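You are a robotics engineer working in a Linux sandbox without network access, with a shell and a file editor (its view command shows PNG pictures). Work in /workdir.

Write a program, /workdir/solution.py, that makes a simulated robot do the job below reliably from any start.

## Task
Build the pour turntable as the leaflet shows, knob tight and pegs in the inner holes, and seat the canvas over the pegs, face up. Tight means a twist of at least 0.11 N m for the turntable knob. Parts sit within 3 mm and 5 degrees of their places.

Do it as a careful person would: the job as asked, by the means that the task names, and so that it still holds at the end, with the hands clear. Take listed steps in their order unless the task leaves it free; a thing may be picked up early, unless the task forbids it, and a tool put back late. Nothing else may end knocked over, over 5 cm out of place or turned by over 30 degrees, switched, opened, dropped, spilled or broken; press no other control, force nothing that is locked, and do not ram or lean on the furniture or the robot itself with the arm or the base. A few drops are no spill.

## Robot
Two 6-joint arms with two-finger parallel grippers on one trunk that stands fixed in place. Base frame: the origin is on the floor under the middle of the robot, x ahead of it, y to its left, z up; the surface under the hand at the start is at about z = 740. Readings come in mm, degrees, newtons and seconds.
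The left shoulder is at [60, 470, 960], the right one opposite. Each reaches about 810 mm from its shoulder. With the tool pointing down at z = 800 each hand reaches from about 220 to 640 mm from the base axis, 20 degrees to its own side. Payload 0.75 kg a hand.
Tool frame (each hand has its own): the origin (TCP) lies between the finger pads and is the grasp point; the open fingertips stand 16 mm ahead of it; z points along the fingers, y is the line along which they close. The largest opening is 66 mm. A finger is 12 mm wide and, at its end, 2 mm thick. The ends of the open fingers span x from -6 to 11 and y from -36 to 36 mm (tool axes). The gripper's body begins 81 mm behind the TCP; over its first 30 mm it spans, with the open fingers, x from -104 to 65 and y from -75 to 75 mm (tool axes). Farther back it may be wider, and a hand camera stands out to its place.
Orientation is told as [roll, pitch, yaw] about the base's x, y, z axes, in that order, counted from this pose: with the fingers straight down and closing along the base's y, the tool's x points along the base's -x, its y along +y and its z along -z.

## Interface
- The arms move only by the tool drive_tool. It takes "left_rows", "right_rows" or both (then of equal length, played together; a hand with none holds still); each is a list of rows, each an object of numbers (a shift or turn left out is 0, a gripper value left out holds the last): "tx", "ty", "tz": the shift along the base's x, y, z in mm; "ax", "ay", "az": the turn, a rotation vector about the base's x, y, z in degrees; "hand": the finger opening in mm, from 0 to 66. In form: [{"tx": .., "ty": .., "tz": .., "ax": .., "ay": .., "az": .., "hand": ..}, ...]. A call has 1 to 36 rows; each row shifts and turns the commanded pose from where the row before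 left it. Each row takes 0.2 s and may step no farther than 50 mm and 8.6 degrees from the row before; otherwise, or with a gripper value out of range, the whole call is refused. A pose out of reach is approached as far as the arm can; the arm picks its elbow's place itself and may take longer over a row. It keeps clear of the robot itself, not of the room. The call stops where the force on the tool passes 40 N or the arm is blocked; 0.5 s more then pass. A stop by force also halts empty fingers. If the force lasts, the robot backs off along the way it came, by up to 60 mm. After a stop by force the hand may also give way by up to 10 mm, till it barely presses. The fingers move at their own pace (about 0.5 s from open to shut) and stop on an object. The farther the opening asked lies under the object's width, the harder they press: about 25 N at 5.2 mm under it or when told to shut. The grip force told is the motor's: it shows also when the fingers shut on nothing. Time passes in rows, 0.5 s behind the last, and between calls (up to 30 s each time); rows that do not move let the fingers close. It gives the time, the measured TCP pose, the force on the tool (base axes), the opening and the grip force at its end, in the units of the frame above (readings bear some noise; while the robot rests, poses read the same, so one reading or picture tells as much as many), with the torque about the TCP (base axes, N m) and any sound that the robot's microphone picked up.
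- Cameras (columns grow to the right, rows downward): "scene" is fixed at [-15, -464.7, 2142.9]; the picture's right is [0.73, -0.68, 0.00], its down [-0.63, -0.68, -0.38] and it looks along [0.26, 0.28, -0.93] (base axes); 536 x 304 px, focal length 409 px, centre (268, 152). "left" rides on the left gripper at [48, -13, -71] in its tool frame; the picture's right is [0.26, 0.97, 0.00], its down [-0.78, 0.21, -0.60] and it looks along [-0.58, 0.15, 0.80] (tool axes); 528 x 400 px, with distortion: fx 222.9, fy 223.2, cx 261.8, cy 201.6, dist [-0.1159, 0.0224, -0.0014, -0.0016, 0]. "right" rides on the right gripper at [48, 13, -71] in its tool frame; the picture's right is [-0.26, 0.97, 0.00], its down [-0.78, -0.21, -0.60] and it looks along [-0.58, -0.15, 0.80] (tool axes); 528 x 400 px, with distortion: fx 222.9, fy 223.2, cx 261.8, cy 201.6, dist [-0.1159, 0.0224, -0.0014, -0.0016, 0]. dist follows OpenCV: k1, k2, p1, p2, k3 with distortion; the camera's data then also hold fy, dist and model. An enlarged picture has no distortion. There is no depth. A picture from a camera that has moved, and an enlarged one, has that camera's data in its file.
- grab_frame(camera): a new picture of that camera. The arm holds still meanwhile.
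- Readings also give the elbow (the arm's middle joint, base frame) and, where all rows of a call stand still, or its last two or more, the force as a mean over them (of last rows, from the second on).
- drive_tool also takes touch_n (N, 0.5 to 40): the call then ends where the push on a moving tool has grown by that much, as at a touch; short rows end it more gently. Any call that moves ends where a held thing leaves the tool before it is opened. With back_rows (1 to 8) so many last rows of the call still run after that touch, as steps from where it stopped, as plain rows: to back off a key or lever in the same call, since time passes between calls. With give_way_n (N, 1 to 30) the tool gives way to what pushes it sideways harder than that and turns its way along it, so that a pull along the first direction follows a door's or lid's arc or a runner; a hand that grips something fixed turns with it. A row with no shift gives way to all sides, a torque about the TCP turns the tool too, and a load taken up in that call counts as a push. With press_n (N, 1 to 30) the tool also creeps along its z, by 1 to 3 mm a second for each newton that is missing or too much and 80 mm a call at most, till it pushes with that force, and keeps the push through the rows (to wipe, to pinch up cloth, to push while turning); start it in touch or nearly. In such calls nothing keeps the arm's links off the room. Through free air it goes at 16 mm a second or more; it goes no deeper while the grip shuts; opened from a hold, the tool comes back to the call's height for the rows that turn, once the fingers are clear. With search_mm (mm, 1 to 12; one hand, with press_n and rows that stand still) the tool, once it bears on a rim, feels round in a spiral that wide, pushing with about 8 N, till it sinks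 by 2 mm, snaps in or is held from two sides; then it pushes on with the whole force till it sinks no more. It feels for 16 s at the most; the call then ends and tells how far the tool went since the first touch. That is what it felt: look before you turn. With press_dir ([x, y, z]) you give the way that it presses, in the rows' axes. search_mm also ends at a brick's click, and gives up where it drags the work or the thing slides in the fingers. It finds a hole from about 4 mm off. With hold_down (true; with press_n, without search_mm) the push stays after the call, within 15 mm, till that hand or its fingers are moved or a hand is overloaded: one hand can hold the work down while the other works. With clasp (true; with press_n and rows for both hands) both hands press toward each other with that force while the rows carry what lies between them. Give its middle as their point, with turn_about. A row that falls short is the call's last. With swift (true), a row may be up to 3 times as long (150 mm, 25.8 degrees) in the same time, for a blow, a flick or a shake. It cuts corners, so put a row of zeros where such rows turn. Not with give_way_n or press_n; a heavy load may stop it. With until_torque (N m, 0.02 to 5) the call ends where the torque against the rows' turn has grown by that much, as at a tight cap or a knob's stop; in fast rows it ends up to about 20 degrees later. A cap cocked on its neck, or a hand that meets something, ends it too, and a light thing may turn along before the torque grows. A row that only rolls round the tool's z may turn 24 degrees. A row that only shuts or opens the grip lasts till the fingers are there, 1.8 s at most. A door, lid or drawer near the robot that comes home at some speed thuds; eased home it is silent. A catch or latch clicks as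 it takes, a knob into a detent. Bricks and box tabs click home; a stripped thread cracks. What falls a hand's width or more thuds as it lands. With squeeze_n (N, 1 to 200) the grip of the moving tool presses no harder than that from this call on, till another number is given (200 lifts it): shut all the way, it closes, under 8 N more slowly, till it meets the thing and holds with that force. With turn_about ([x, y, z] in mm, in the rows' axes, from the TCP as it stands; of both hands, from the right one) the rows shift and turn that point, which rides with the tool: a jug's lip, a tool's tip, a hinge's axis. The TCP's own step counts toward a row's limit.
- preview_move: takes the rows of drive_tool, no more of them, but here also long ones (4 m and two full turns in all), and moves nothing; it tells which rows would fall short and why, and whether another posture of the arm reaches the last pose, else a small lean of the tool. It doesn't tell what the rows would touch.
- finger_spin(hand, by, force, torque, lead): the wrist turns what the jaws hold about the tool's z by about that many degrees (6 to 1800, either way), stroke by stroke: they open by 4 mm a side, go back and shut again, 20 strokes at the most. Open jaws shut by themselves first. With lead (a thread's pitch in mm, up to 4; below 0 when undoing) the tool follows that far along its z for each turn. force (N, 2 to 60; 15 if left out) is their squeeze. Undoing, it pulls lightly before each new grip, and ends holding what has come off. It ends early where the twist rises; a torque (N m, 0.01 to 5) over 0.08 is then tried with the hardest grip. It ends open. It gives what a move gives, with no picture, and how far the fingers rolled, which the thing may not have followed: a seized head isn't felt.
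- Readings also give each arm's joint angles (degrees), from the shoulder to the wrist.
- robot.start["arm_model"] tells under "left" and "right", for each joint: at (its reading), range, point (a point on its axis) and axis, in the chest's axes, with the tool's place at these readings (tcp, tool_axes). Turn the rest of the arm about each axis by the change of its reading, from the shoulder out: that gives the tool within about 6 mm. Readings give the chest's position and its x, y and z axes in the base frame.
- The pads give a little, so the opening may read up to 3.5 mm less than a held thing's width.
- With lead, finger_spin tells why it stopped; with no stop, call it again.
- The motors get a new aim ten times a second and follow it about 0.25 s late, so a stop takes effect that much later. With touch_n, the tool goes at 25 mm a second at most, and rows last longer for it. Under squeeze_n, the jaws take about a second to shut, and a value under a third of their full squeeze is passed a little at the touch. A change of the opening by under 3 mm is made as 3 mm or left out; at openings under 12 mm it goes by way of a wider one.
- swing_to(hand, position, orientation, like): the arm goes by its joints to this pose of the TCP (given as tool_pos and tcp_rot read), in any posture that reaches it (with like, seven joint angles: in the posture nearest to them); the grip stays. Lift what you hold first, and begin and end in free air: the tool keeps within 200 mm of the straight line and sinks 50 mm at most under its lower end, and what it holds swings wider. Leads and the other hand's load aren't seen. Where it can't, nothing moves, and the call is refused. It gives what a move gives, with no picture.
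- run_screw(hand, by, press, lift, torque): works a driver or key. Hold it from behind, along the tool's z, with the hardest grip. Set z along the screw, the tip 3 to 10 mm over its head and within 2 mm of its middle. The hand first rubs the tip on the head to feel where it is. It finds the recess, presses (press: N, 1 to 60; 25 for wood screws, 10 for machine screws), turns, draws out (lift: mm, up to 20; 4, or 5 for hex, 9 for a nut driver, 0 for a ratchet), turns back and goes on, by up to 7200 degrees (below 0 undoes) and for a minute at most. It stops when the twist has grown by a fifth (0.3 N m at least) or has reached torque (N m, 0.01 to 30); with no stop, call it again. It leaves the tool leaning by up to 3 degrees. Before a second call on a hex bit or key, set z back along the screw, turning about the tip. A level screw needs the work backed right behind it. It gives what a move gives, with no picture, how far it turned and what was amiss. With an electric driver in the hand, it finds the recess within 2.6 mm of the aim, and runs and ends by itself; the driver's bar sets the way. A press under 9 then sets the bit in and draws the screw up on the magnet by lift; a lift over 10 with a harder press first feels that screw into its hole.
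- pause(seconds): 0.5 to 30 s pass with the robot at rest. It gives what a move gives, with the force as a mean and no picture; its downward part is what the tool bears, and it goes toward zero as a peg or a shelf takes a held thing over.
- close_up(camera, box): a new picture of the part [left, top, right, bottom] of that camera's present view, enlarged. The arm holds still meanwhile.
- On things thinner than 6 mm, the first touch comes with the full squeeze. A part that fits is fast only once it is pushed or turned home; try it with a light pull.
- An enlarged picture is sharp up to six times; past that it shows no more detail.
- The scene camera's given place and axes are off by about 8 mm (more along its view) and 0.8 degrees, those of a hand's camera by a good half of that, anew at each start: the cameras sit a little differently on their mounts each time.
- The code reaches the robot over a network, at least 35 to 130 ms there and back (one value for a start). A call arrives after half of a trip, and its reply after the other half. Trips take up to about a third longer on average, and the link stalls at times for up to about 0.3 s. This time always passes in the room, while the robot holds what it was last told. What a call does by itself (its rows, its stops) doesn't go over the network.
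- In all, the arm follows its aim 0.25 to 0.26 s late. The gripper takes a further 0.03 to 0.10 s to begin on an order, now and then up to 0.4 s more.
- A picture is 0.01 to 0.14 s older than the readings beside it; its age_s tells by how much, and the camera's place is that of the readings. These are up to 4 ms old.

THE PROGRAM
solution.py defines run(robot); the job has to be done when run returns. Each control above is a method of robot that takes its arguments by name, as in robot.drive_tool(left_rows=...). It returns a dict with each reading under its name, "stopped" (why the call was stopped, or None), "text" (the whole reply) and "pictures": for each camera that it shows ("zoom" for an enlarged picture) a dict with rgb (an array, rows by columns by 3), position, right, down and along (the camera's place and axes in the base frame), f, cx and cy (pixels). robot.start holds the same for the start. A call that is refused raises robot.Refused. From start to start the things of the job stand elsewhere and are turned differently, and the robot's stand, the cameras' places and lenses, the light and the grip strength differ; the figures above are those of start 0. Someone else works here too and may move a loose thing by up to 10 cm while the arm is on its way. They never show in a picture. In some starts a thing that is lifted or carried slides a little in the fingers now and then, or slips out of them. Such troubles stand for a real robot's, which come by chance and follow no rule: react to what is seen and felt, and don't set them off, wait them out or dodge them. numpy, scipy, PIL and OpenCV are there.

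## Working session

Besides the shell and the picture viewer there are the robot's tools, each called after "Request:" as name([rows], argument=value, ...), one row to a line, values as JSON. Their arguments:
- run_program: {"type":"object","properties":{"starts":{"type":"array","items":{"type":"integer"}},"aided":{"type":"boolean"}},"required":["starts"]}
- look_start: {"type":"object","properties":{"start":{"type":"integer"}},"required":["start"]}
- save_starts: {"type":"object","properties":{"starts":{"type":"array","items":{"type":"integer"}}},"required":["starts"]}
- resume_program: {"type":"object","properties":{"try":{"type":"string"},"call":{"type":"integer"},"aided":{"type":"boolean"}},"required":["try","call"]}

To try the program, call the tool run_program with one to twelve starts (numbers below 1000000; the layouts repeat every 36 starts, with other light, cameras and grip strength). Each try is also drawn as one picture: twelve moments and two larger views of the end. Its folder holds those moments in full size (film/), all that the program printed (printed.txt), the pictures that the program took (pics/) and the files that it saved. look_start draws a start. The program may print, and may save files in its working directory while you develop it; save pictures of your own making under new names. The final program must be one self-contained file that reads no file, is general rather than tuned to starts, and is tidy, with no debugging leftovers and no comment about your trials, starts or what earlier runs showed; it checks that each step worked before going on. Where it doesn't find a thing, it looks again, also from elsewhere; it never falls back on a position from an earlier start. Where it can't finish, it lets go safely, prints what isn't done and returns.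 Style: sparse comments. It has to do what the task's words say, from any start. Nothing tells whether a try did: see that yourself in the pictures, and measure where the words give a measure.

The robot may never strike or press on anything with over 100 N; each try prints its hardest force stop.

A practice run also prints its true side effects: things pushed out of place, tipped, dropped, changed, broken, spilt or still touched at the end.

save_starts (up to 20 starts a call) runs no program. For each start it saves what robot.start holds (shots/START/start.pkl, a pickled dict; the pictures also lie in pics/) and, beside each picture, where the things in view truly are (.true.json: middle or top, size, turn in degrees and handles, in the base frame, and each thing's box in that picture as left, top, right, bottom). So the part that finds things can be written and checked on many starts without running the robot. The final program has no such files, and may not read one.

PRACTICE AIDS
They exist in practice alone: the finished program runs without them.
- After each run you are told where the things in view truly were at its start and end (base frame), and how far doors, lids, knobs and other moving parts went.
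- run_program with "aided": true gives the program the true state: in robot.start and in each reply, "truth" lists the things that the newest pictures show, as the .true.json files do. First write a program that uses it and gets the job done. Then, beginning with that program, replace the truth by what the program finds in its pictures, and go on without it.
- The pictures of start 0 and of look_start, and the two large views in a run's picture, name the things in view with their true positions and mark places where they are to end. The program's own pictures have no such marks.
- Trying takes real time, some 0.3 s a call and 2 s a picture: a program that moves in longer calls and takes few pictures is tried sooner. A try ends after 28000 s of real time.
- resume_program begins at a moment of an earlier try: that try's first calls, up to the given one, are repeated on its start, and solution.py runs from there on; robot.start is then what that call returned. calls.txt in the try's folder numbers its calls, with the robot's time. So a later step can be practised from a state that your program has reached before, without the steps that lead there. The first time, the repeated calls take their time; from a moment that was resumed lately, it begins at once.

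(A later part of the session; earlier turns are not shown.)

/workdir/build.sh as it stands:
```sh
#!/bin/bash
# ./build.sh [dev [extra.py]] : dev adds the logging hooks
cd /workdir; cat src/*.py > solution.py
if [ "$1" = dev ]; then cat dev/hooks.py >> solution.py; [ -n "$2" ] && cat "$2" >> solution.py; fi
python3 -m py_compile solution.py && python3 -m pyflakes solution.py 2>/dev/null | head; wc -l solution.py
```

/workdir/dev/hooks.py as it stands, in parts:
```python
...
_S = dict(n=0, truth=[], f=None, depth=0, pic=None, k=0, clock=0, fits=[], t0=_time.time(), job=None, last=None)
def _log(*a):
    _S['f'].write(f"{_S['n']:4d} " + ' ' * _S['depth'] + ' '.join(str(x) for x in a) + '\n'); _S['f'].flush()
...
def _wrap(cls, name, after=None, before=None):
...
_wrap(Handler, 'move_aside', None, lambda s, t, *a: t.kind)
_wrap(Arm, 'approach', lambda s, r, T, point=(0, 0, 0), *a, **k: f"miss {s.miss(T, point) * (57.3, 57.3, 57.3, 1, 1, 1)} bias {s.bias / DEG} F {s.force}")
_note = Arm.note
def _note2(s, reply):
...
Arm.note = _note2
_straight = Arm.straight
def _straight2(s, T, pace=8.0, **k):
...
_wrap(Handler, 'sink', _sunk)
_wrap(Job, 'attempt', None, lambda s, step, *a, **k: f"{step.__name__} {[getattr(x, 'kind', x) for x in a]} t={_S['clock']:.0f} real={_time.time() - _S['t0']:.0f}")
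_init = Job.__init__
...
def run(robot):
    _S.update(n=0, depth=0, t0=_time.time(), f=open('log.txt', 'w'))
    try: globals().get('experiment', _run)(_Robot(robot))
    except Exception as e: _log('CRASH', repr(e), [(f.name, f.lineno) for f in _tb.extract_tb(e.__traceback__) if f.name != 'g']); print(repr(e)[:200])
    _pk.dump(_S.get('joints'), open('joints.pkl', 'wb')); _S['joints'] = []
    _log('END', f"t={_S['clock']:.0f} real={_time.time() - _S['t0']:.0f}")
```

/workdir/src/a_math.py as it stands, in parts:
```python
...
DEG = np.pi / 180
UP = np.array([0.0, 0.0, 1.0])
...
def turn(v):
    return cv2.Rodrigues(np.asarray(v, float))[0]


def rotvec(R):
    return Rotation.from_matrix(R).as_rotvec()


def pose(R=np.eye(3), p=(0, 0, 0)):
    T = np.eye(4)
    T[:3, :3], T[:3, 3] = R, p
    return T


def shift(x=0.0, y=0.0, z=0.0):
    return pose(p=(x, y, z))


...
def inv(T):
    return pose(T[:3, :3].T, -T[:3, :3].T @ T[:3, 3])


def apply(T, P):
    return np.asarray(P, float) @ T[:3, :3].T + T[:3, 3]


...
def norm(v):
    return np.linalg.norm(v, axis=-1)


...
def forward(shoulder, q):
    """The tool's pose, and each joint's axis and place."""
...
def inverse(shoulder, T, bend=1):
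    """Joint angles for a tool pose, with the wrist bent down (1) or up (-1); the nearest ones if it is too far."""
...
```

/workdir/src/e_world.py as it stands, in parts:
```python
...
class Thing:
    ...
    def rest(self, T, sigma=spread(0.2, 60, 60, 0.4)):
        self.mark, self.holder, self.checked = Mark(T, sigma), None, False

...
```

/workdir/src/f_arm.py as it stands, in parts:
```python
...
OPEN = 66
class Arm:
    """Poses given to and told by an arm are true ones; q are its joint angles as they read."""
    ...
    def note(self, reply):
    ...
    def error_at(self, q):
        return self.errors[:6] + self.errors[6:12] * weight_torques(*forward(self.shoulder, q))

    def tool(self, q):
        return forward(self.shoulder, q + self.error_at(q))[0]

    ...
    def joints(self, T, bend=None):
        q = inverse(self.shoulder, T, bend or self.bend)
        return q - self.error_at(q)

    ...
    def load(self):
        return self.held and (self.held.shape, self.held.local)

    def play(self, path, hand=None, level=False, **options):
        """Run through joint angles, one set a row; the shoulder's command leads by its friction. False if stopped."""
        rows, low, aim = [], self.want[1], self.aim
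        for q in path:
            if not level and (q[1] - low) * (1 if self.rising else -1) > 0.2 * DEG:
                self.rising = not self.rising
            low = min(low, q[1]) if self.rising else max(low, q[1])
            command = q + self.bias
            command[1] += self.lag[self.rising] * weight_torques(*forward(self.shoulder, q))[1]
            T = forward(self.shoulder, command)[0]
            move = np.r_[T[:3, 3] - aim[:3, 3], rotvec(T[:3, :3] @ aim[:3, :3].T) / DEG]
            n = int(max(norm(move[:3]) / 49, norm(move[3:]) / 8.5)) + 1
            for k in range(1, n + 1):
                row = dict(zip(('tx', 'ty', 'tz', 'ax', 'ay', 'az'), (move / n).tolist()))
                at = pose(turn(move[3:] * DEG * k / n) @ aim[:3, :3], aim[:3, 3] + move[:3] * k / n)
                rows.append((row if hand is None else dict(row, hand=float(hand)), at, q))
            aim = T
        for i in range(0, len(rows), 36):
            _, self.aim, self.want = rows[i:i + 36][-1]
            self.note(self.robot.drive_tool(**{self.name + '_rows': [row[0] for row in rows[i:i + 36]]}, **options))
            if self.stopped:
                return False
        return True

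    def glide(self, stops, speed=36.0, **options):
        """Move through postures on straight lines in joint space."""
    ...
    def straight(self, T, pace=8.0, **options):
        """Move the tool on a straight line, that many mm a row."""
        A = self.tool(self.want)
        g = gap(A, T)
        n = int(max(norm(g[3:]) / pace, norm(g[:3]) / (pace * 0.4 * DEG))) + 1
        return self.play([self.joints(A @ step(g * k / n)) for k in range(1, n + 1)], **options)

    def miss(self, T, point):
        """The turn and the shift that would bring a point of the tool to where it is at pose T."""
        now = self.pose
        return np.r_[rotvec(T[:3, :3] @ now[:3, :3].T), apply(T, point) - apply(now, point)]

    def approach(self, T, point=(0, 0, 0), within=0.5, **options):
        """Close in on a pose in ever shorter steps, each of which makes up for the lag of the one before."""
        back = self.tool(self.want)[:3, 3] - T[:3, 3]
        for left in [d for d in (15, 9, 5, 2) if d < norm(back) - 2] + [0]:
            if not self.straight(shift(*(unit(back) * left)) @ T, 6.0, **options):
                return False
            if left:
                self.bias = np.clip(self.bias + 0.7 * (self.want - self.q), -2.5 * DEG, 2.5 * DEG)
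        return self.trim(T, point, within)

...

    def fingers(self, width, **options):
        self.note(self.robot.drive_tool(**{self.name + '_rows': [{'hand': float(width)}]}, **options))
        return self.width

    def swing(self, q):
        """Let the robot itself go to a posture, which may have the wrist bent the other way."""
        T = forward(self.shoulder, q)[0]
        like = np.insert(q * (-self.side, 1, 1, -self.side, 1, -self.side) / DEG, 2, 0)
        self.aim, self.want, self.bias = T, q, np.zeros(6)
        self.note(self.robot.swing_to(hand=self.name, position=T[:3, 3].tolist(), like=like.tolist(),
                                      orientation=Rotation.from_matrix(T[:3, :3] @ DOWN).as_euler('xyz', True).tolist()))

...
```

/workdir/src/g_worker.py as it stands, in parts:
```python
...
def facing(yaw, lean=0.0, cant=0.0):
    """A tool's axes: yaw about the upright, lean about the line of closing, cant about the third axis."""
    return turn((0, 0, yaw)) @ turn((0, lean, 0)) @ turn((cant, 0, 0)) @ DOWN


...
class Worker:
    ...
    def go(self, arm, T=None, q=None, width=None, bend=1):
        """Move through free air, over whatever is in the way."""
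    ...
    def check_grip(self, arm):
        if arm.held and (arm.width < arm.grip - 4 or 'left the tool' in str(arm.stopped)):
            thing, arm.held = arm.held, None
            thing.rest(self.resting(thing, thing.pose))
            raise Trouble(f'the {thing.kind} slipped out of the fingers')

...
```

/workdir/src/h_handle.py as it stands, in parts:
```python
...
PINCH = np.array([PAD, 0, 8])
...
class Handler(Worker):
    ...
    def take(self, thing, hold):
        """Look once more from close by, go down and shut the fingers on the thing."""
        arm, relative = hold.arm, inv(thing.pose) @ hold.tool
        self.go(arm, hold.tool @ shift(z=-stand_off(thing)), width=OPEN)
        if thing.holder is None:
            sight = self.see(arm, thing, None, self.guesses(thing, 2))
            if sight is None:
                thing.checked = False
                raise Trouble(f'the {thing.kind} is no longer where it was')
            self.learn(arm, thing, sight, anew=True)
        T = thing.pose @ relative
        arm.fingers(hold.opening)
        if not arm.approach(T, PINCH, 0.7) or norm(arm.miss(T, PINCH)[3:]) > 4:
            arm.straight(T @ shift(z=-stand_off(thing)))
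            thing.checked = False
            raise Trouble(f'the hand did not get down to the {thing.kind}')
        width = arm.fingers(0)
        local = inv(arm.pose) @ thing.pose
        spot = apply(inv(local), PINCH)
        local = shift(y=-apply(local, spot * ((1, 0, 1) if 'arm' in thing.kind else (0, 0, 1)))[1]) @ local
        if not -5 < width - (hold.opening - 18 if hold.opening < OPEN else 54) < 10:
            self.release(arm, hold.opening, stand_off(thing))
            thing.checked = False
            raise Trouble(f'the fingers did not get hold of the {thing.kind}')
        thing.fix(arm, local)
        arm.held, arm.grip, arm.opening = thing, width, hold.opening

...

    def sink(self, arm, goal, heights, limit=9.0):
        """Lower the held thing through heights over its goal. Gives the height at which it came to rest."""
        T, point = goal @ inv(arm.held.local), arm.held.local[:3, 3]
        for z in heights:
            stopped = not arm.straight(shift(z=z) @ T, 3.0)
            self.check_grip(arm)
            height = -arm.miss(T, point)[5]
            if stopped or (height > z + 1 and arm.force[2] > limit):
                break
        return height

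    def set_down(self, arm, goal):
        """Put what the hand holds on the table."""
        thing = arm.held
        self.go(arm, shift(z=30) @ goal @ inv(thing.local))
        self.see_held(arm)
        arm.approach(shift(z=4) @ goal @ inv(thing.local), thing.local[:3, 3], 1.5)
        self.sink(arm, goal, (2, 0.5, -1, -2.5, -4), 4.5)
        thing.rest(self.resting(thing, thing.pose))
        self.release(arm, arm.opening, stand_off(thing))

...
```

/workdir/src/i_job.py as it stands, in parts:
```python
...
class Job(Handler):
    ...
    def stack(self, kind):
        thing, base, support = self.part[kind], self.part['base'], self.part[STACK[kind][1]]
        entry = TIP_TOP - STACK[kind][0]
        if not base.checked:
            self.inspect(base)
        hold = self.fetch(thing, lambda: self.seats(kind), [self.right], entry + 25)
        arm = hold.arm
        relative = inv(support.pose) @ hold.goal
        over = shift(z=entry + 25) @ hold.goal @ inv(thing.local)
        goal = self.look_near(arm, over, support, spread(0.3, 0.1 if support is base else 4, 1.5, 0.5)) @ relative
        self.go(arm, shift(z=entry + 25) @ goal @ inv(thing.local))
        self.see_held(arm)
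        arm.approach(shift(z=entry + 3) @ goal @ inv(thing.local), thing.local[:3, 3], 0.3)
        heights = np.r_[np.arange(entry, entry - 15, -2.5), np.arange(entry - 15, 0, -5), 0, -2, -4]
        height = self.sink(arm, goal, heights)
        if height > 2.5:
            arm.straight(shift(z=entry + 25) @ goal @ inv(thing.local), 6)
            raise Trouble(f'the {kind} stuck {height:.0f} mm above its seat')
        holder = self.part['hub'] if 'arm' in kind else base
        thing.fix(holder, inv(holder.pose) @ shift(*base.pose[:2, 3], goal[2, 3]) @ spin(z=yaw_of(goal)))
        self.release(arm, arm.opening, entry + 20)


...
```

```bash
cd /workdir && dev/L 1 attempt 700 | grep -v 'see r \(hub\|knob\|collar\|silver arm\) .*FAILED'
```

```text
/workdir/runs/018_start17
 48 attempt stack ['bearing'] t=98 real=63
 48 inspect bearing
 50 see r bearing share 0.88 n 132 d 172 off 3.0 err [1.1 2.1 -0.8] tilt 0.1/0
 51 see r hub share 0.83 n 225 d 256 off 4.8 err [1.7 3.4 -1.6] yaw 0.3 tilt 0.2/0
 52 plan bearing right cost 0.4 lean 0 open 52 q [4. 35. 101. 5. 45. -5.] -> [441. -100. 769.] q [42. 48. 67. 5. 66. 2.]
 54 see r bearing share 0.89 n 129 d 140 off 0.4 err [1.4 1.8 -0.4] tilt 0.0/0
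 60 approach miss [-0. 0.1 -0.1 0.5 -0.1 0.7] bias [0. 0.1 -0.7 -0.1 -0.3 0.1] F [-6. -0.2 1.5]
 61 take width 32.7
 64 see r bearing share 0.95 n 98 d 102 off 0.3 err [0.7 1.1 -0.7] tilt 0.2/0 moved [-0.1 -0.1 0. 0.3 0.1 0.2]
 66 see r base share 0.98 n 130 d 216 off 0.9 err [-2.9 0.7 0.5] tilt 0.0/0
 68 see r bearing share 0.96 n 98 d 102 off 0.0 err [-2.9 -0.3 0.8] tilt 0.5/0 moved [-0. 0.1 -0. -0. 0. 0.]
 79 approach miss [0.7 -1. 0.1 1.5 1.6 1.5] bias [-0.1 0.5 -1.5 0.1 1.5 0.1] F [-8. -6.3 -1.]
 100 sink -> 1.4 | dz 1.0 1.5 3.4 3.5 3.3 4.7 2.6 3.2 2.7 2.9 2.8 3.2 2.4 3.5 3.0 3.6 3.0 3.0 3.7 3.4 5.4 | Fz 0.6 1.5 2.7 1.5 2.1 6.0 1.9 2.1 2.4 3.3 2.1 2.8 2.5 2.4 2.5 2.5 2.4 2.6 2.4 4.1 5.3 | lat 2.2 1.4 0.5 0.3 0.1 0.2 0.5 0.4 0.2 0.4 0.4 0.1 0.2 0.4 0.4 0.3 0.2 0.3 0.2 0.6 0.5 | Fxy 3.3 2.3 2.1 1.9 2.2 1.0 1.5 0.3 0.4 1.1 1.4 0.5 0.7 0.5 1.1 1.0 0.5 0.7 1.5 2.9 4.3
 102 attempt stack ['hub'] t=160 real=113
 102 plan hub right cost 2.1 lean 0 open 66 q [-1. 52. 64. 5. 65. -10.] -> [440. -100. 781.] q [42. 46. 67. 5. 68. -38.]
 104 see r hub share 0.88 n 220 d 164 off 2.2 err [1. 2.8 -1.7] yaw -0.8 tilt 0.1/0
 114 approach miss [-0.1 -0.2 0.2 0.6 -0.1 1.1] bias [0.2 0.1 -0.9 -0.1 0.4 0.4] F [-8.8 -0.6 0.2]
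 115 take width 52.9
 118 see r hub share 0.85 n 185 d 111 off 0.8 err [0.5 2.3 -1.8] yaw -0.9 tilt 0.2/0 moved [-0.1 -0. 0.1 0.2 0.1 -0.8]
 120 see r base share 0.94 n 112 d 247 off 1.2 err [-2. 0.4 0.9] tilt 0.2/0
 122 see r hub share 0.90 n 184 d 111 off 0.0 err [-2.2 -0.3 0.9] yaw -0.0 tilt 0.7/1 moved [0. 0.1 0.1 -0. -0. -0.]
 133 approach miss [0. -0. -0.1 -0.4 -0.2 -0.6] bias [0.2 -0.1 -1. -0.1 -0.1 -0.1] F [-2.4 -2.7 -1.]
 137 sink -> 59.5 | dz 3.3 5.6 6.3 8.0 | Fz 0.6 1.5 1.9 9.7 | lat 1.9 3.2 4.0 3.8 | Fxy 0.3 1.1 2.3 3.5
 140 see r hub share 0.86 n 184 d 111 off 0.0 err [0.9 1.2 -0.3] yaw 1.2 tilt 0.3/0 moved [0.1 -0. 1. 0. -0. 0.]
 145 approach miss [0. 0.5 -0.1 -0.8 -0.6 -0.4] bias [0.4 -0.1 0.1 -0.1 -0.4 0.3] F [0.7 -0.4 0.9]
 150 sink -> -0.8 | dz 0.8 0.7 0.7 1.8 3.2 | Fz 1.5 1.3 0.9 4.5 7.5 | lat 0.8 0.9 0.8 0.9 0.8 | Fxy 1.9 1.4 1.4 2.2 5.0
 152 inspect hub
 154 see r hub share 0.84 n 231 d 206 off 1.3 err [1.1 1.6 -0.7] yaw 0.1 tilt 0.1/0
 154 plan hub right cost 2.1 lean 0 open 66 q [0. 31. 105. 5. 44. -24.] -> [441. -100. 781.] q [42. 46. 66. 5. 68. 18.]
 156 see r hub share 0.88 n 222 d 161 off 1.3 err [1.5 1.2 -0.6] yaw 1.1 tilt 0.1/0
 163 approach miss [-0.1 0.2 -0.2 -0.2 0.2 -0.2] bias [0.2 0.1 0.1 0.2 -0.6 -0.1] F [0.4 -0.3 2.4]
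 164 take width 53.4
 167 see r hub share 0.86 n 184 d 111 off 0.3 err [1.6 0.7 -0.8] yaw -0.1 tilt 0.5/0 moved [0.1 -0.1 -1. -0. 0.1 -0.3]
 169 see r base share 0.95 n 102 d 254 off 1.7 err [-2.9 -0. 1.2] tilt 0.1/0
 171 see r hub share 0.84 n 184 d 111 off 0.0 err [-3.5 -0.2 0.7] yaw 0.2 tilt 0.4/0 moved [-0.1 0. 0.3 -0. 0. -0.]
 182 approach miss [0.1 -0.2 -0.1 -0.3 -0.4 -2.1] bias [0.3 -0. -1.5 -0.2 0.6 0.2] F [-3.4 -3.9 -1.6]
 187 sink -> 58.9 | dz 5.0 7.4 8.2 7.6 9.9 | Fz 1.1 1.7 1.6 4.6 11.6 | lat 1.3 2.5 3.3 3.9 4.2 | Fxy 2.6 1.8 2.2 1.2 4.4
 188 TROUBLE the hub stuck 59 mm above its seat
 188 CRASH Trouble('the hub stuck 59 mm above its seat') [('run', 1689), ('run', 1584), ('attempt', 1495), ('stack', 1574)]
 188 END t=266 real=214
```

```bash
cd /workdir && cat > dev/j1.py <<'EOF'
import pickle,sys,numpy as np
np.set_printoptions(precision=2,suppress=True,linewidth=200,formatter={'float':lambda x:f'{x:5.2f}'})
J=pickle.load(open(sys.argv[1]+'/joints.pkl','rb')); a,b=int(sys.argv[2]),int(sys.argv[3]); D=57.2958
p=None
for n,side,c,q,w,F,t,h in J:
    if a<=n<=b and side==-1:
        if p is not None: print(n,'dc',(c-p[0])*D,'dq',(q-p[1])*D,'lag',(c-q)*D)
        p=(c,q)
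EOF
python3 dev/j1.py runs/018_start17 67 92; python3 dev/j1.py runs/018_start17 121 137
```

```text
69 dc [ 0.00  0.32  0.80  0.00 -1.19  0.01] dq [ 0.20  0.42  0.15 -0.19 -0.48  0.20] lag [ 0.18 -0.46 -0.29  0.02 -0.27  0.02]
70 dc [ 0.13  0.33  0.34  0.01 -1.08  0.01] dq [ 0.17  0.29  0.47 -0.01 -1.46  0.06] lag [ 0.14 -0.42 -0.41  0.03  0.11 -0.02]
71 dc [ 0.01  0.26  0.19  0.02 -0.37 -0.02] dq [ 0.02  0.03  0.49  0.01 -0.62  0.07] lag [ 0.12 -0.18 -0.71  0.04  0.36 -0.12]
72 dc [-0.01  0.36 -0.00  0.01 -0.20 -0.07] dq [ 0.01  0.23 -0.00  0.00 -0.32 -0.01] lag [ 0.10 -0.04 -0.71  0.05  0.49 -0.18]
73 dc [-0.02  0.28  0.09  0.01 -0.13 -0.07] dq [ 0.01  0.60  0.08 -0.05  0.22  0.04] lag [ 0.07 -0.37 -0.70  0.11  0.14 -0.29]
74 dc [-0.02 -0.00 -0.41  0.01  0.11 -0.07] dq [ 0.00  0.05 -0.11 -0.01  0.09 -0.39] lag [ 0.04 -0.42 -1.00  0.13  0.15  0.03]
75 dc [-0.04 -0.00 -0.40  0.04  0.12  0.18] dq [ 0.01  0.02 -0.12 -0.00  0.10  0.02] lag [-0.01 -0.44 -1.28  0.17  0.17  0.19]
76 dc [-0.04 -0.00 -0.33  0.04  0.08  0.17] dq [-0.03  0.03 -0.68  0.08  0.13  0.26] lag [-0.02 -0.47 -0.93  0.13  0.12  0.09]
77 dc [-0.03  0.07  0.09 -0.01  0.25 -0.02] dq [ 0.00  0.04 -0.05 -0.00  0.01  0.00] lag [-0.05 -0.44 -0.78  0.12  0.36  0.07]
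78 dc [-0.03  0.06  0.10 -0.01  0.29 -0.02] dq [-0.03  0.02 -0.01  0.11  0.09 -0.04] lag [-0.05 -0.40 -0.68  0.00  0.56  0.09]
79 dc [-0.03  0.05  0.09 -0.04  0.21 -0.03] dq [-0.07  0.21  0.10  0.04  0.69 -0.02] lag [-0.01 -0.57 -0.69 -0.08  0.08  0.08]
80 dc [ 0.00  0.20  0.23 -0.00 -0.43  0.00] dq [-0.02  0.11 -0.11  0.00  0.10 -0.01] lag [ 0.00 -0.49 -0.35 -0.08 -0.44  0.09]
81 dc [ 0.00  0.17  0.19 -0.00 -0.36  0.00] dq [ 0.02  0.14  0.12 -0.00 -0.47 -0.02] lag [-0.01 -0.47 -0.28 -0.08 -0.33  0.12]
82 dc [ 0.00  0.17  0.18 -0.00 -0.35  0.00] dq [-0.00 -0.01  0.12 -0.01 -0.42 -0.04] lag [-0.01 -0.29 -0.22 -0.08 -0.27  0.16]
83 dc [-0.00  0.17  0.18 -0.00 -0.35  0.00] dq [-0.01  0.22  0.07  0.01 -0.30  0.06] lag [ 0.01 -0.33 -0.11 -0.08 -0.32  0.10]
84 dc [-0.00  0.18  0.17 -0.00 -0.35  0.00] dq [ 0.06  0.28  0.02 -0.09 -0.19  0.06] lag [-0.05 -0.44  0.04  0.01 -0.48  0.03]
85 dc [ 0.00  0.18  0.17 -0.00 -0.35  0.00] dq [-0.02  0.09  0.05  0.00 -0.14 -0.03] lag [-0.03 -0.35  0.17  0.00 -0.69  0.07]
86 dc [-0.00  0.18  0.16 -0.00 -0.34  0.00] dq [-0.02  0.35  0.29  0.01 -0.53 -0.17] lag [-0.01 -0.52  0.04 -0.01 -0.51  0.23]
87 dc [ 0.00  0.37  0.31 -0.00 -0.68  0.00] dq [-0.02  0.14  0.60  0.12 -0.95 -0.03] lag [ 0.01 -0.28 -0.25 -0.13 -0.24  0.27]
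88 dc [ 0.00  0.38  0.29 -0.00 -0.67  0.00] dq [ 0.01  0.45  0.27  0.02 -0.73  0.04] lag [-0.00 -0.35 -0.23 -0.15 -0.18  0.23]
89 dc [-0.00  0.39  0.27 -0.00 -0.66  0.00] dq [-0.02  0.32  0.36  0.02 -0.68 -0.09] lag [ 0.02 -0.28 -0.33 -0.17 -0.16  0.31]
90 dc [ 0.00  0.41  0.25 -0.00 -0.65  0.00] dq [ 0.03  0.42  0.23  0.02 -0.66  0.07] lag [-0.01 -0.30 -0.31 -0.19 -0.15  0.25]
91 dc [ 0.00  0.42  0.23 -0.00 -0.65  0.00] dq [-0.03  0.40  0.18  0.02 -0.58  0.02] lag [ 0.02 -0.28 -0.26 -0.21 -0.22  0.23]
92 dc [ 0.00  0.43  0.21 -0.00 -0.64  0.00] dq [-0.01  0.47  0.29  0.02 -0.76 -0.08] lag [ 0.03 -0.32 -0.34 -0.24 -0.10  0.32]
123 dc [-0.02  0.26  0.89  0.07 -1.24  0.08] dq [-0.05  0.70 -0.15 -0.03 -0.32 -0.07] lag [-0.11 -0.07 -1.30  0.20  0.04 -0.28]
124 dc [-0.08  0.56 -0.31  0.14 -0.89 -0.20] dq [-0.17  0.75 -0.32  0.35 -0.53 -0.39] lag [-0.03 -0.25 -1.29 -0.01 -0.32 -0.09]
125 dc [ 0.03  0.16  0.12 -0.11 -0.85  0.08] dq [-0.02  0.46 -0.64 -0.22 -0.37  0.02] lag [ 0.03 -0.55 -0.54  0.10 -0.80 -0.03]
126 dc [ 0.05 -0.06  0.72  0.05 -0.85  0.07] dq [ 0.02  0.03  0.56  0.11 -1.53 -0.12] lag [ 0.06 -0.65 -0.38  0.04 -0.12  0.15]
127 dc [ 0.04 -0.02  0.43 -0.03  0.06  0.15] dq [-0.02  0.04  0.19 -0.02  0.12 -0.01] lag [ 0.11 -0.71 -0.15  0.04 -0.18  0.31]
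128 dc [ 0.05  0.04  0.06  0.01  0.38  0.13] dq [-0.01 -0.08  0.36  0.11 -0.10  0.25] lag [ 0.17 -0.59 -0.44 -0.06  0.29  0.19]
129 dc [ 0.04 -0.00 -0.06 -0.05  0.22 -0.06] dq [ 0.01  0.02 -0.01 -0.09  0.42  0.06] lag [ 0.19 -0.61 -0.50 -0.03  0.09  0.07]
130 dc [ 0.05 -0.00 -0.10 -0.02 -0.15 -0.08] dq [ 0.03  0.06 -0.07 -0.06  0.09  0.05] lag [ 0.21 -0.67 -0.52  0.01 -0.15 -0.06]
131 dc [ 0.04 -0.00 -0.13 -0.01 -0.14 -0.09] dq [ 0.02 -0.01  0.03  0.06 -0.10 -0.11] lag [ 0.23 -0.67 -0.69 -0.06 -0.19 -0.05]
132 dc [ 0.00 -0.00 -0.14 -0.02 -0.06 -0.04] dq [ 0.01  0.02 -0.03 -0.00  0.01  0.01] lag [ 0.23 -0.68 -0.80 -0.08 -0.27 -0.09]
133 dc [-0.00 -0.00 -0.14 -0.02 -0.04 -0.05] dq [-0.01 -0.02 -0.27 -0.05  0.02 -0.20] lag [ 0.24 -0.66 -0.68 -0.06 -0.33  0.06]
134 dc [ 0.00  0.18  0.26  0.00 -0.44  0.00] dq [ 0.01  0.01  0.03  0.03 -0.42  0.08] lag [ 0.22 -0.50 -0.45 -0.08 -0.36 -0.03]
135 dc [ 0.00  0.15  0.21  0.00 -0.37  0.00] dq [ 0.01  0.06 -0.08 -0.04 -0.26  0.01] lag [ 0.21 -0.41 -0.15 -0.05 -0.46 -0.04]
136 dc [-0.00  0.16  0.21  0.00 -0.36  0.00] dq [-0.02  0.08  0.22  0.05 -0.51 -0.07] lag [ 0.23 -0.33 -0.16 -0.10 -0.31  0.03]
137 dc [ 0.00  0.16  0.20  0.00 -0.36  0.00] dq [ 0.01 -0.00  0.16  0.00 -0.16 -0.01] lag [ 0.22 -0.17 -0.12 -0.10 -0.51  0.04]
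```

```bash
cd /workdir && cat > dev/x2.py <<'EOF'
def experiment(robot):
    job = Job(robot); arm = job.right
    for a in job.arms: a.glide([a.joints(shift(z=max(1020 - a.pose[2, 3], 0)) @ a.pose), a.park], hand=OPEN)
    for a in job.arms: a.swing(a.park)
    T0 = pose(facing(0.6), (443, -101, 930)); out = {}
    arm.glide([arm.joints(shift(z=100) @ T0)])
    def rec(key):
        r = _S['last']; out.setdefault(key, []).append((inverse(arm.shoulder, arm.aim), arm.q, arm.want, arm.force, np.array(r['right_ft_torque']), r['clock']))
    def top():
        arm.glide([arm.joints(shift(z=45) @ T0)]); arm.straight(T0, 3.0)
    def down(d, n):
        A = arm.tool(arm.want); arm.play([arm.joints(shift(z=-d * (k + 1) / n) @ A) for k in range(n)])
    for key, d, n, m in (('2.5/1', 2.5, 1, 14), ('2.5/5', 2.5, 5, 14), ('2.5/20', 2.5, 20, 12), ('0.5/1', 0.5, 1, 24), ('0.1/1', .1, 1, 14)):
        top(); rec(key)
        for k in range(m): down(d, n); rec(key)
    for k in range(8): down(0, 1); rec('zero')
    for k in range(6): arm.note(robot.pause(seconds=3)); rec('pause')
    for k in range(8): top(); down(20, 20); rec('long1')
    for k in range(8): top(); down(24, 6); rec('long4')
    _pk.dump(out, open('x.pkl', 'wb'))
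EOF
./build.sh dev dev/x2.py
cat > dev/j2.py <<'EOF'
import pickle,sys,glob
exec(open('src/a_math.py').read())
np.set_printoptions(precision=2,suppress=True,linewidth=200,formatter={'float':lambda x:f'{x:5.2f}'})
out=pickle.load(open(sys.argv[1]+'/x.pkl','rb')); S=np.array([60,-470,960.]); A=[];B=[]
for k,v in out.items():
    lag=np.array([(c-q)/DEG for c,q,w,F,M,t in v]); e=np.array([forward(S,q)[0][:3,3]-forward(S,w)[0][:3,3] for c,q,w,F,M,t in v])@turn((0,0,.767))
    print(k,'lag',lag.mean(0),'sd',lag.std(0),'e',e.mean(0),'sd',e.std(0),'step sd',np.diff(e,axis=0).std(0))
    for c,q,w,F,M,t in v:
        T,ax,pl=forward(S,q); A.append((c-q)/DEG); B.append(ax@M+np.cross(ax,T[:3,3]-pl)@F/1000)
    if len(sys.argv)>2 and k in sys.argv[2:]: print(np.c_[lag,e])
A,B=np.array(A),np.array(B)
for j in range(6):
    p=np.polyfit(A[:,j],B[:,j],1); print(j,p,'res deg',np.std((B[:,j]-np.polyval(p,A[:,j]))/p[0]).round(3))
EOF
```

```text
1712 solution.py
```

Request:
run_program(starts=[17], aided=true)

```text
start 17: the program ran to its end; ended at 323 s after 155 calls; force stops 0; side effects: none; picture: runs/019_start17/film.png
truly, at the start (base frame, mm): turntable base middle [443.0, -101.0, 790.0], turned -35.0 degrees; thrust bearing middle [482.0, -425.0, 746.0], turned -157.0 degrees; turntable hub middle [598.0, -463.0, 756.0], turned 20.0 degrees; blue turntable arm middle [285.0, -297.0, 746.0], turned -87.0 degrees; silver turntable arm middle [361.0, -424.0, 746.0], turned 85.0 degrees; brass collar middle [518.0, -349.0, 746.0], turned -176.0 degrees; canvas peg middle [266.0, 457.0, 762.0], turned 124.0 degrees; canvas peg middle [285.0, 335.0, 767.0], turned -90.0 degrees; canvas peg middle [332.0, 262.0, 762.0], turned 55.0 degrees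; canvas peg middle [295.0, 74.0, 762.0], turned -85.0 degrees; class canvas middle [465.0, 310.0, 793.0], turned -90.0 degrees; turntable knob middle [497.0, -288.0, 747.0], turned -62.0 degrees
truly, at the end (base frame, mm): turntable base middle [443.0, -101.0, 790.0], turned -35.0 degrees; thrust bearing middle [482.0, -425.0, 746.0], turned -157.0 degrees; turntable hub middle [598.0, -463.0, 756.0], turned 20.0 degrees; blue turntable arm middle [285.0, -297.0, 746.0], turned -87.0 degrees; silver turntable arm middle [361.0, -424.0, 746.0], turned 85.0 degrees; brass collar middle [518.0, -349.0, 746.0], turned -176.0 degrees; canvas peg middle [266.0, 457.0, 762.0], turned 124.0 degrees; canvas peg middle [285.0, 335.0, 767.0], turned -90.0 degrees; canvas peg middle [332.0, 262.0, 762.0], turned 55.0 degrees; canvas peg middle [295.0, 74.0, 762.0], turned -85.0 degrees; class canvas middle [465.0, 310.0, 793.0], turned -90.0 degrees; turntable knob middle [497.0, -288.0, 747.0], turned -62.0 degrees; turntable leaflet middle [731.0, -72.0, 873.0], turned -96.0 degrees
```

```bash
cd /workdir && python3 dev/j2.py $(ls -dt runs/* | head -1) 0.1/1 zero pause
```

```text
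2.5/1 lag [-0.07 -0.20 -0.29  0.05 -0.07 -0.05] sd [ 0.02  0.06  0.11  0.05  0.09  0.03] e [-1.27  0.45  0.61] sd [ 0.26  0.10  0.55] step sd [ 0.35  0.16  0.51]
2.5/5 lag [ 0.00 -0.19 -0.43  0.01  0.08  0.03] sd [ 0.03  0.10  0.17  0.05  0.12  0.03] e [-1.34 -0.04 -0.07] sd [ 0.40  0.16  0.71] step sd [ 0.58  0.14  0.80]
2.5/20 lag [ 0.03 -0.31  0.07 -0.04 -0.64  0.06] sd [ 0.03  0.10  0.18  0.05  0.28  0.03] e [-1.84 -0.18  1.38] sd [ 0.50  0.12  1.59] step sd [ 0.36  0.17  0.86]
0.5/1 lag [-0.01 -0.28  0.66  0.08 -1.30  0.06] sd [ 0.02  0.04  0.24  0.04  0.16  0.04] e [-1.80 -0.21  4.72] sd [ 0.44  0.14  1.08] step sd [ 0.35  0.11  0.79]
0.1/1 lag [ 0.02 -0.30  0.53 -0.02 -1.19  0.14] sd [ 0.01  0.06  0.26  0.02  0.13  0.01] e [-2.00 -0.08  3.91] sd [ 0.67  0.09  1.79] step sd [ 0.23  0.10  0.81]
[[ 0.03 -0.19  0.94 -0.03 -1.38  0.15 -0.99 -0.16  7.10]
 [ 0.02 -0.17  0.88 -0.03 -1.32  0.15 -1.06 -0.09  6.90]
 [ 0.03 -0.31  1.00 -0.05 -1.40  0.15 -0.92 -0.09  6.20]
 [ 0.03 -0.28  0.90 -0.05 -1.34  0.15 -1.06 -0.09  6.00]
 [ 0.01 -0.21  0.73 -0.05 -1.24  0.14 -1.34  0.05  5.80]
 [ 0.03 -0.34  0.37  0.00 -1.06  0.15 -2.19 -0.25  2.70]
 [ 0.03 -0.31  0.28  0.00 -1.00  0.15 -2.33 -0.26  2.50]
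 [ 0.02 -0.29  0.23  0.00 -0.96  0.14 -2.40 -0.19  2.40]
 [ 0.02 -0.32  0.32 -0.02 -1.12  0.14 -2.61 -0.12  2.60]
 [ 0.01 -0.34  0.35 -0.02 -1.14  0.14 -2.55 -0.05  2.60]
 [ 0.01 -0.33  0.36 -0.02 -1.16  0.14 -2.55 -0.05  2.70]
 [ 0.01 -0.33  0.36 -0.02 -1.16  0.14 -2.55 -0.05  2.70]
 [ 0.00 -0.35  0.41 -0.02 -1.19  0.13 -2.48  0.03  2.80]
 [ 0.00 -0.35  0.41 -0.02 -1.19  0.13 -2.48  0.03  2.80]
 [ 0.00 -0.35  0.42 -0.02 -1.20  0.13 -2.48  0.03  2.90]]
zero lag [-0.00 -0.37  0.41 -0.02 -1.17  0.12] sd [ 0.00  0.01  0.01  0.00  0.02  0.00] e [-2.42  0.08  2.65] sd [ 0.03  0.03  0.11] step sd [ 0.02  0.03  0.05]
[[ 0.00 -0.35  0.41 -0.02 -1.19  0.13 -2.48  0.03  2.80]
 [ 0.00 -0.35  0.41 -0.02 -1.19  0.13 -2.48  0.03  2.80]
 [-0.00 -0.37  0.43 -0.02 -1.18  0.12 -2.41  0.10  2.70]
 [-0.00 -0.37  0.43 -0.02 -1.18  0.12 -2.41  0.10  2.70]
 [-0.00 -0.37  0.41 -0.02 -1.17  0.12 -2.41  0.10  2.60]
 [-0.00 -0.37  0.41 -0.02 -1.17  0.12 -2.41  0.10  2.60]
 [-0.00 -0.37  0.40 -0.02 -1.15  0.12 -2.41  0.10  2.50]
 [-0.00 -0.37  0.40 -0.02 -1.15  0.12 -2.41  0.10  2.50]]
pause lag [-0.04 -0.47  0.41  0.05 -1.15  0.08] sd [ 0.01  0.06  0.05  0.03  0.04  0.01] e [-2.41  0.17  1.72] sd [ 0.07  0.00  0.30] step sd [ 0.09  0.00  0.15]
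[[-0.01 -0.40  0.38 -0.02 -1.11  0.11 -2.34  0.17  2.20]
 [-0.05 -0.38  0.31  0.08 -1.08  0.07 -2.48  0.17  2.00]
 [-0.04 -0.48  0.43  0.07 -1.19  0.08 -2.48  0.17  1.70]
 [-0.04 -0.48  0.40  0.07 -1.16  0.08 -2.48  0.17  1.50]
 [-0.04 -0.52  0.48  0.07 -1.20  0.08 -2.34  0.17  1.60]
 [-0.04 -0.53  0.44  0.07 -1.15  0.08 -2.34  0.17  1.30]]
long1 lag [-0.04  0.36  0.05 -0.03 -0.99  0.05] sd [ 0.02  0.24  0.44  0.04  0.29  0.09] e [-2.62  0.46  7.49] sd [ 0.83  0.18  0.99] step sd [ 0.92  0.21  1.61]
long4 lag [-0.09  0.82 -0.32  0.02 -0.93 -0.03] sd [ 0.03  0.13  0.24  0.07  0.18  0.05] e [-3.55  0.78  9.86] sd [ 0.49  0.26  0.44] step sd [ 0.76  0.37  0.36]
0 [-0.94 -0.03] res deg 0.266
1 [-0.53 -0.99] res deg 1.015
2 [ 0.29 -0.70] res deg 2.584
3 [ 0.15  0.01] res deg 0.599
4 [-0.16 -0.18] res deg 2.555
5 [ 0.01  0.00] res deg 1.514
```

```bash
cd /workdir && cat > dev/j3.py <<'EOF'
import pickle,sys,glob
exec(open('src/a_math.py').read())
np.set_printoptions(precision=2,suppress=True,linewidth=200,formatter={'float':lambda x:f'{x:5.2f}'})
out=pickle.load(open(sys.argv[1]+'/x.pkl','rb')); S=np.array([60,-470,960.])
for k,v in out.items():
    R=[]
    for c,q,w,F,M,t in v:
        T,ax,pl=forward(S,q); C=forward(S,c)[0]; R.append(np.r_[((c-q)/DEG)[[1,2,4]],(ax@M+np.cross(ax,T[:3,3]-pl)@F/1000)[[1,2,4]],((T[:3,3]-C[:3,3])@turn((0,0,.767)))[[0,2]]])
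    R=np.array(R); print(k); print(R[::max(len(R)//4,1)])
EOF
python3 dev/j3.py runs/019_start17; sed -n '20,23p' runs/019_start17/calls.txt; ls runs/019_start17
```

```text
2.5/1
[[-0.29 -0.24  0.00 -0.65 -0.73 -0.22 -1.06 -3.90]
 [-0.29 -0.17 -0.27 -0.45  0.02  0.35 -1.82 -3.60]
 [-0.08 -0.34 -0.12 -1.28 -0.97 -0.13 -1.88 -2.50]
 [-0.15 -0.19 -0.19 -1.38 -1.13 -0.24 -1.58 -2.31]
 [-0.20 -0.28 -0.05 -1.34 -1.10 -0.23 -1.64 -3.31]]
2.5/5
[[ 0.06 -0.66  0.29 -0.88 -0.48  0.09 -1.55 -2.90]
 [-0.28 -0.41  0.07 -1.17 -1.25 -0.45 -1.60 -4.70]
 [-0.29 -0.42  0.10 -1.02 -1.04 -0.34 -1.66 -4.90]
 [-0.16 -0.58  0.22 -0.83 -0.88 -0.26 -1.86 -4.51]
 [-0.34 -0.11 -0.18 -0.94 -0.41  0.20 -1.49 -3.71]]
2.5/20
[[-0.39  0.16 -0.29 -1.30 -1.09 -0.23 -0.56 -2.80]
 [-0.35 -0.21 -0.37 -1.40 -1.13 -0.23 -2.38 -4.30]
 [-0.39  0.02 -0.66 -1.32 -0.84 -0.01 -2.51 -3.50]
 [-0.20  0.05 -0.76 -0.82 -0.58 -0.04 -2.63 -1.61]
 [-0.11  0.19 -1.00 -0.58 -0.03  0.36 -2.76 -0.01]]
0.5/1
[[-0.33  1.23 -1.64 -1.24 -1.03 -0.21 -1.05  3.40]
 [-0.31  0.61 -1.34 -0.78 -0.83 -0.27 -2.42  0.30]
 [-0.31  0.69 -1.32 -0.72 -0.69 -0.16 -2.02  0.70]
 [-0.25  0.48 -1.18 -0.66 -0.52 -0.04 -2.32  0.20]
 [-0.30  0.55 -1.18 -1.31 -1.41 -0.54 -2.06  0.10]]
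0.1/1
[[-0.19  0.94 -1.38 -1.44 -0.88  0.03 -1.19  3.20]
 [-0.28  0.90 -1.34 -1.30 -1.07 -0.22 -1.27  2.10]
 [-0.31  0.28 -1.00 -0.97 -1.24 -0.54 -2.54 -1.40]
 [-0.34  0.35 -1.14  0.47  1.22  0.89 -2.76 -1.30]
 [-0.35  0.41 -1.19  0.31  1.11  0.87 -2.69 -1.10]]
zero
[[-0.35  0.41 -1.19 -0.26  0.54  0.66 -2.69 -1.10]
 [-0.37  0.43 -1.18 -0.15  0.75  0.79 -2.62 -1.20]
 [-0.37  0.41 -1.17 -0.09  0.52  0.54 -2.62 -1.30]
 [-0.37  0.40 -1.15  0.47  0.64  0.32 -2.62 -1.40]]
pause
[[-0.40  0.38 -1.11  0.20  0.38  0.26 -2.55 -1.70]
 [-0.38  0.31 -1.08 -0.15  0.37  0.43 -2.69 -1.90]
 [-0.48  0.43 -1.19 -0.04  0.37  0.38 -2.69 -2.20]
 [-0.48  0.40 -1.16 -0.66 -0.00  0.37 -2.69 -2.40]
 [-0.52  0.48 -1.20 -0.46 -0.02  0.21 -2.55 -2.30]
 [-0.53  0.44 -1.15 -0.02  0.17  0.18 -2.55 -2.60]]
long1
[[-0.09  0.96 -1.58 -1.10 -1.25 -0.46 -1.56  4.09]
 [ 0.39 -0.04 -0.77 -0.89 -1.04 -0.38 -2.55  3.39]
 [ 0.42 -0.03 -0.81 -0.89 -0.99 -0.35 -2.63  3.69]
 [ 0.63 -0.20 -0.85 -1.66 -1.29 -0.23 -3.33  4.79]]
long4
[[ 0.61 -0.09 -0.96 -0.86 -0.79 -0.18 -3.22  5.19]
 [ 1.00 -0.72 -0.60 -1.31 -1.17 -0.30 -4.36  5.49]
 [ 0.98 -0.60 -0.70 -1.27 -1.08 -0.21 -4.21  5.89]
 [ 0.91 -0.41 -1.04 -1.21 -1.07 -0.23 -4.64  6.29]]
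20 30.4 s drive_tool
21 31.2 s drive_tool
22 33.0 s drive_tool
23 36.8 s drive_tool
calls.txt
film
film.png
joints.pkl
log.txt
pics
printed.txt
solution.py
x.pkl
```

```bash
cd /workdir && python3 - <<'EOF'
p='/workdir/src/f_arm.py'; s=open(p).read()
a=s.index("            move = np.r_[T[:3, 3] - aim"); b=s.index("        for i in range(0, len(rows), 36):")
s=s[:a]+"""            rest = lambda: np.r_[T[:3, 3] - aim[:3, 3], rotvec(T[:3, :3] @ aim[:3, :3].T) / DEG]
            for n in range(int(max(norm(rest()[:3]) / 49, norm(rest()[3:]) / 8.3)) + 1, 0, -1):
                move = np.round(rest() / n, 1)  # the robot takes rows in tenths
                aim = pose(turn(move[3:] * DEG) @ aim[:3, :3], aim[:3, 3] + move[:3])
                row = dict(zip(('tx', 'ty', 'tz', 'ax', 'ay', 'az'), move.tolist()))
                rows.append((row if hand is None else dict(row, hand=float(hand)), aim, q))
"""+s[b:]
s=s.replace("def play(self, path, hand=None, level=False, **options):","def play(self, path, hand=None, **options):")
s=s.replace("if not level and (q[1] - low)","if (q[1] - low)")
a=s.index("    def approach(self"); b=s.index("    def fingers(self")
s=s[:a]+'''    def creep(self, T, point, way=-UP, push=4.0, guided=0.0, pace=2.5):
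        """Bring a point of the tool along a way to where it is at pose T, in short steps that make up for its drift.

        Over the last guided mm there is no steering. Gives the distance that is left if something pushes back.
        """
        left = (apply(T, point) - apply(self.tool(self.want), point)) @ way
        e, felt = self.miss(T, point), []
        while (ahead := e[3:] @ way) > 0.6 and left > -15:
            if felt and ahead > guided:
                self.bias = self.bias + 0.6 * self.steer(e - np.r_[0, 0, 0, ahead * way], point, way)
            left -= np.clip(ahead, 1, pace)
            moved = self.play([self.joints(shift(*(-left * way)) @ T)])
            e = self.miss(T, point)
            felt.append((-self.force @ way, e[3:] @ way - left))
            force, lag = np.subtract(felt[-1], np.median(felt[:-2] or felt, axis=0))
            if not moved or (len(felt) > 4 and force > push and lag > push / 4) or felt[-1][0] > 22:
                break
        return e[3:] @ way

    def steer(self, e, point, way):
        """A change of the joints that takes out an error, mostly with the waist and wrist, which have the least friction."""
        now, axes, places = forward(self.shoulder, self.q + self.error_at(self.q))
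        weight = np.diag([1 / (0.7 * DEG)] * 3 + [5.0] * 3)
        weight[3:, 3:] -= 4.2 * np.outer(way, way)
        free = np.array([1, 0.3, 0.4, 0.5, 1, 1]) * DEG
        J = weight @ np.c_[axes, np.cross(axes, apply(now, point) - places)].T * free
        return free * np.linalg.solve(J.T @ J + np.eye(6), J.T @ weight @ e)

'''+s[b:]
open(p,'w').write(s)

p='/workdir/src/h_handle.py'; s=open(p).read()
s=s.replace("""        if not arm.approach(T, PINCH, 0.7) or norm(arm.miss(T, PINCH)[3:]) > 4:
""","""        arm.straight(T @ shift(z=-22), 5)
        if arm.creep(T, PINCH, T[:3, 2]) > 2.5:
""")
a=s.index("    def sink(self"); b=s.index("    def set_down(self")
s=s[:a]+'''    def sink(self, arm, goal, entry=0.0, push=4.0):
        """Lower the held thing until it is borne. Gives the height over its goal at which it came to rest."""
        local = arm.held.local
        height = arm.creep(shift(z=-3) @ goal @ inv(local), local[:3, 3], push=push, guided=entry + 2) - 3
        self.check_grip(arm)
        return height

'''+s[b:]
s=s.replace("""        arm.approach(shift(z=4) @ goal @ inv(thing.local), thing.local[:3, 3], 1.5)
        self.sink(arm, goal, (2, 0.5, -1, -2.5, -4), 4.5)
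""","""        self.sink(arm, goal, push=2.5)
""")
s=s.replace("self.go(arm, shift(z=30) @ goal @ inv(thing.local))","self.go(arm, shift(z=25) @ goal @ inv(thing.local))")
open(p,'w').write(s)
p='/workdir/src/i_job.py'; s=open(p).read()
a=s.index("        arm.approach(shift(z=entry + 3)"); b=s.index("        if height > 2.5:")
s=s[:a]+"        height = self.sink(arm, goal, entry, 6)\n"+s[b:]
open(p,'w').write(s)

p='/workdir/dev/hooks.py'; s=open(p).read()
a=s.index("_wrap(Arm, 'approach'"); b=s.index("_note = Arm.note")
s=s[:a]+s[b:]
a=s.index("_straight = Arm.straight"); b=s.index("_wrap(Job, 'attempt'")
s=s[:a]+'''_creep = Arm.creep
def _creep2(s, T, point, way=-UP, **k):
    t = []; play = s.play
    def play2(*a, **kk):
        r = play(*a, **kk); e = s.miss(T, point); ah = e[3:] @ way
        t.append((ah, norm(e[3:] - ah * way), -s.force @ way, norm(s.force - (s.force @ way) * way), norm(e[:3]) / DEG)); return r
    s.play = play2
    try: r = _creep(s, T, point, way, **k)
    finally: del s.play
    if t:
        t = np.array(t); g = k.get('guided', 0); i = max(np.searchsorted(-t[:, 0], -g) - 1, 0); f = lambda v: ' '.join(f'{x:.1f}' for x in v)
        _log(f"creep -> {r:.1f} n {len(t)} entry: lat {f(t[max(i - 2, 0):i + 1, 1])} ang {t[i, 4]:.1f} F0 {np.median(t[:i + 1, 2]):.1f} after: maxlat {t[i:, 1].max():.1f} maxFxy {t[i:, 3].max():.1f} maxF {t[i:-2, 2].max(initial=0):.1f} end F {f(t[-3:, 2])}")
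        _S.setdefault('creeps', []).append((_S['n'], t))
    return r
Arm.creep = _creep2
'''+s[b:]
s=s.replace("_pk.dump(_S.get('joints'), open('joints.pkl', 'wb')); _S['joints'] = []","_pk.dump(_S.pop('joints', 0), open('joints.pkl', 'wb')); _pk.dump(_S.pop('creeps', 0), open('creeps.pkl', 'wb'))")
open(p,'w').write(s)
EOF
./build.sh dev
```

```text
1691 solution.py
```

Request:
run_program(starts=[17], aided=true)

```text
start 17: the program ran to its end; ended at 291 s after 216 calls; force stops 0; side effects: sp hub is still touched; picture: runs/020_start17/film.png
truly, at the start (base frame, mm): turntable base middle [443.0, -101.0, 790.0], turned -35.0 degrees; thrust bearing middle [482.0, -425.0, 746.0], turned -157.0 degrees; turntable hub middle [598.0, -463.0, 756.0], turned 20.0 degrees; blue turntable arm middle [285.0, -297.0, 746.0], turned -87.0 degrees; silver turntable arm middle [361.0, -424.0, 746.0], turned 85.0 degrees; brass collar middle [518.0, -349.0, 746.0], turned -176.0 degrees; canvas peg middle [266.0, 457.0, 762.0], turned 124.0 degrees; canvas peg middle [285.0, 335.0, 767.0], turned -90.0 degrees; canvas peg middle [332.0, 262.0, 762.0], turned 55.0 degrees; canvas peg middle [295.0, 74.0, 762.0], turned -85.0 degrees; class canvas middle [465.0, 310.0, 793.0], turned -90.0 degrees; turntable knob middle [497.0, -288.0, 747.0], turned -62.0 degrees
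truly, at the end (base frame, mm): turntable base middle [443.0, -101.0, 790.0], turned -35.0 degrees; turntable hub middle [442.0, -102.0, 875.0], turned -40.0 degrees; blue turntable arm middle [285.0, -297.0, 746.0], turned -87.0 degrees; silver turntable arm middle [361.0, -424.0, 746.0], turned 85.0 degrees; brass collar middle [518.0, -349.0, 746.0], turned -176.0 degrees; canvas peg middle [266.0, 457.0, 762.0], turned 124.0 degrees; canvas peg middle [285.0, 335.0, 767.0], turned -90.0 degrees; canvas peg middle [332.0, 262.0, 762.0], turned 55.0 degrees; canvas peg middle [295.0, 74.0, 762.0], turned -85.0 degrees; class canvas middle [465.0, 310.0, 793.0], turned -90.0 degrees; turntable knob middle [497.0, -288.0, 747.0], turned -62.0 degrees; turntable leaflet middle [731.0, -72.0, 873.0], turned -96.0 degrees
Trying again: the bearing is no longer where it was.
Trying again: the hub stuck 59 mm above its seat.
Trouble('the hub stuck 51 mm above its seat')
```

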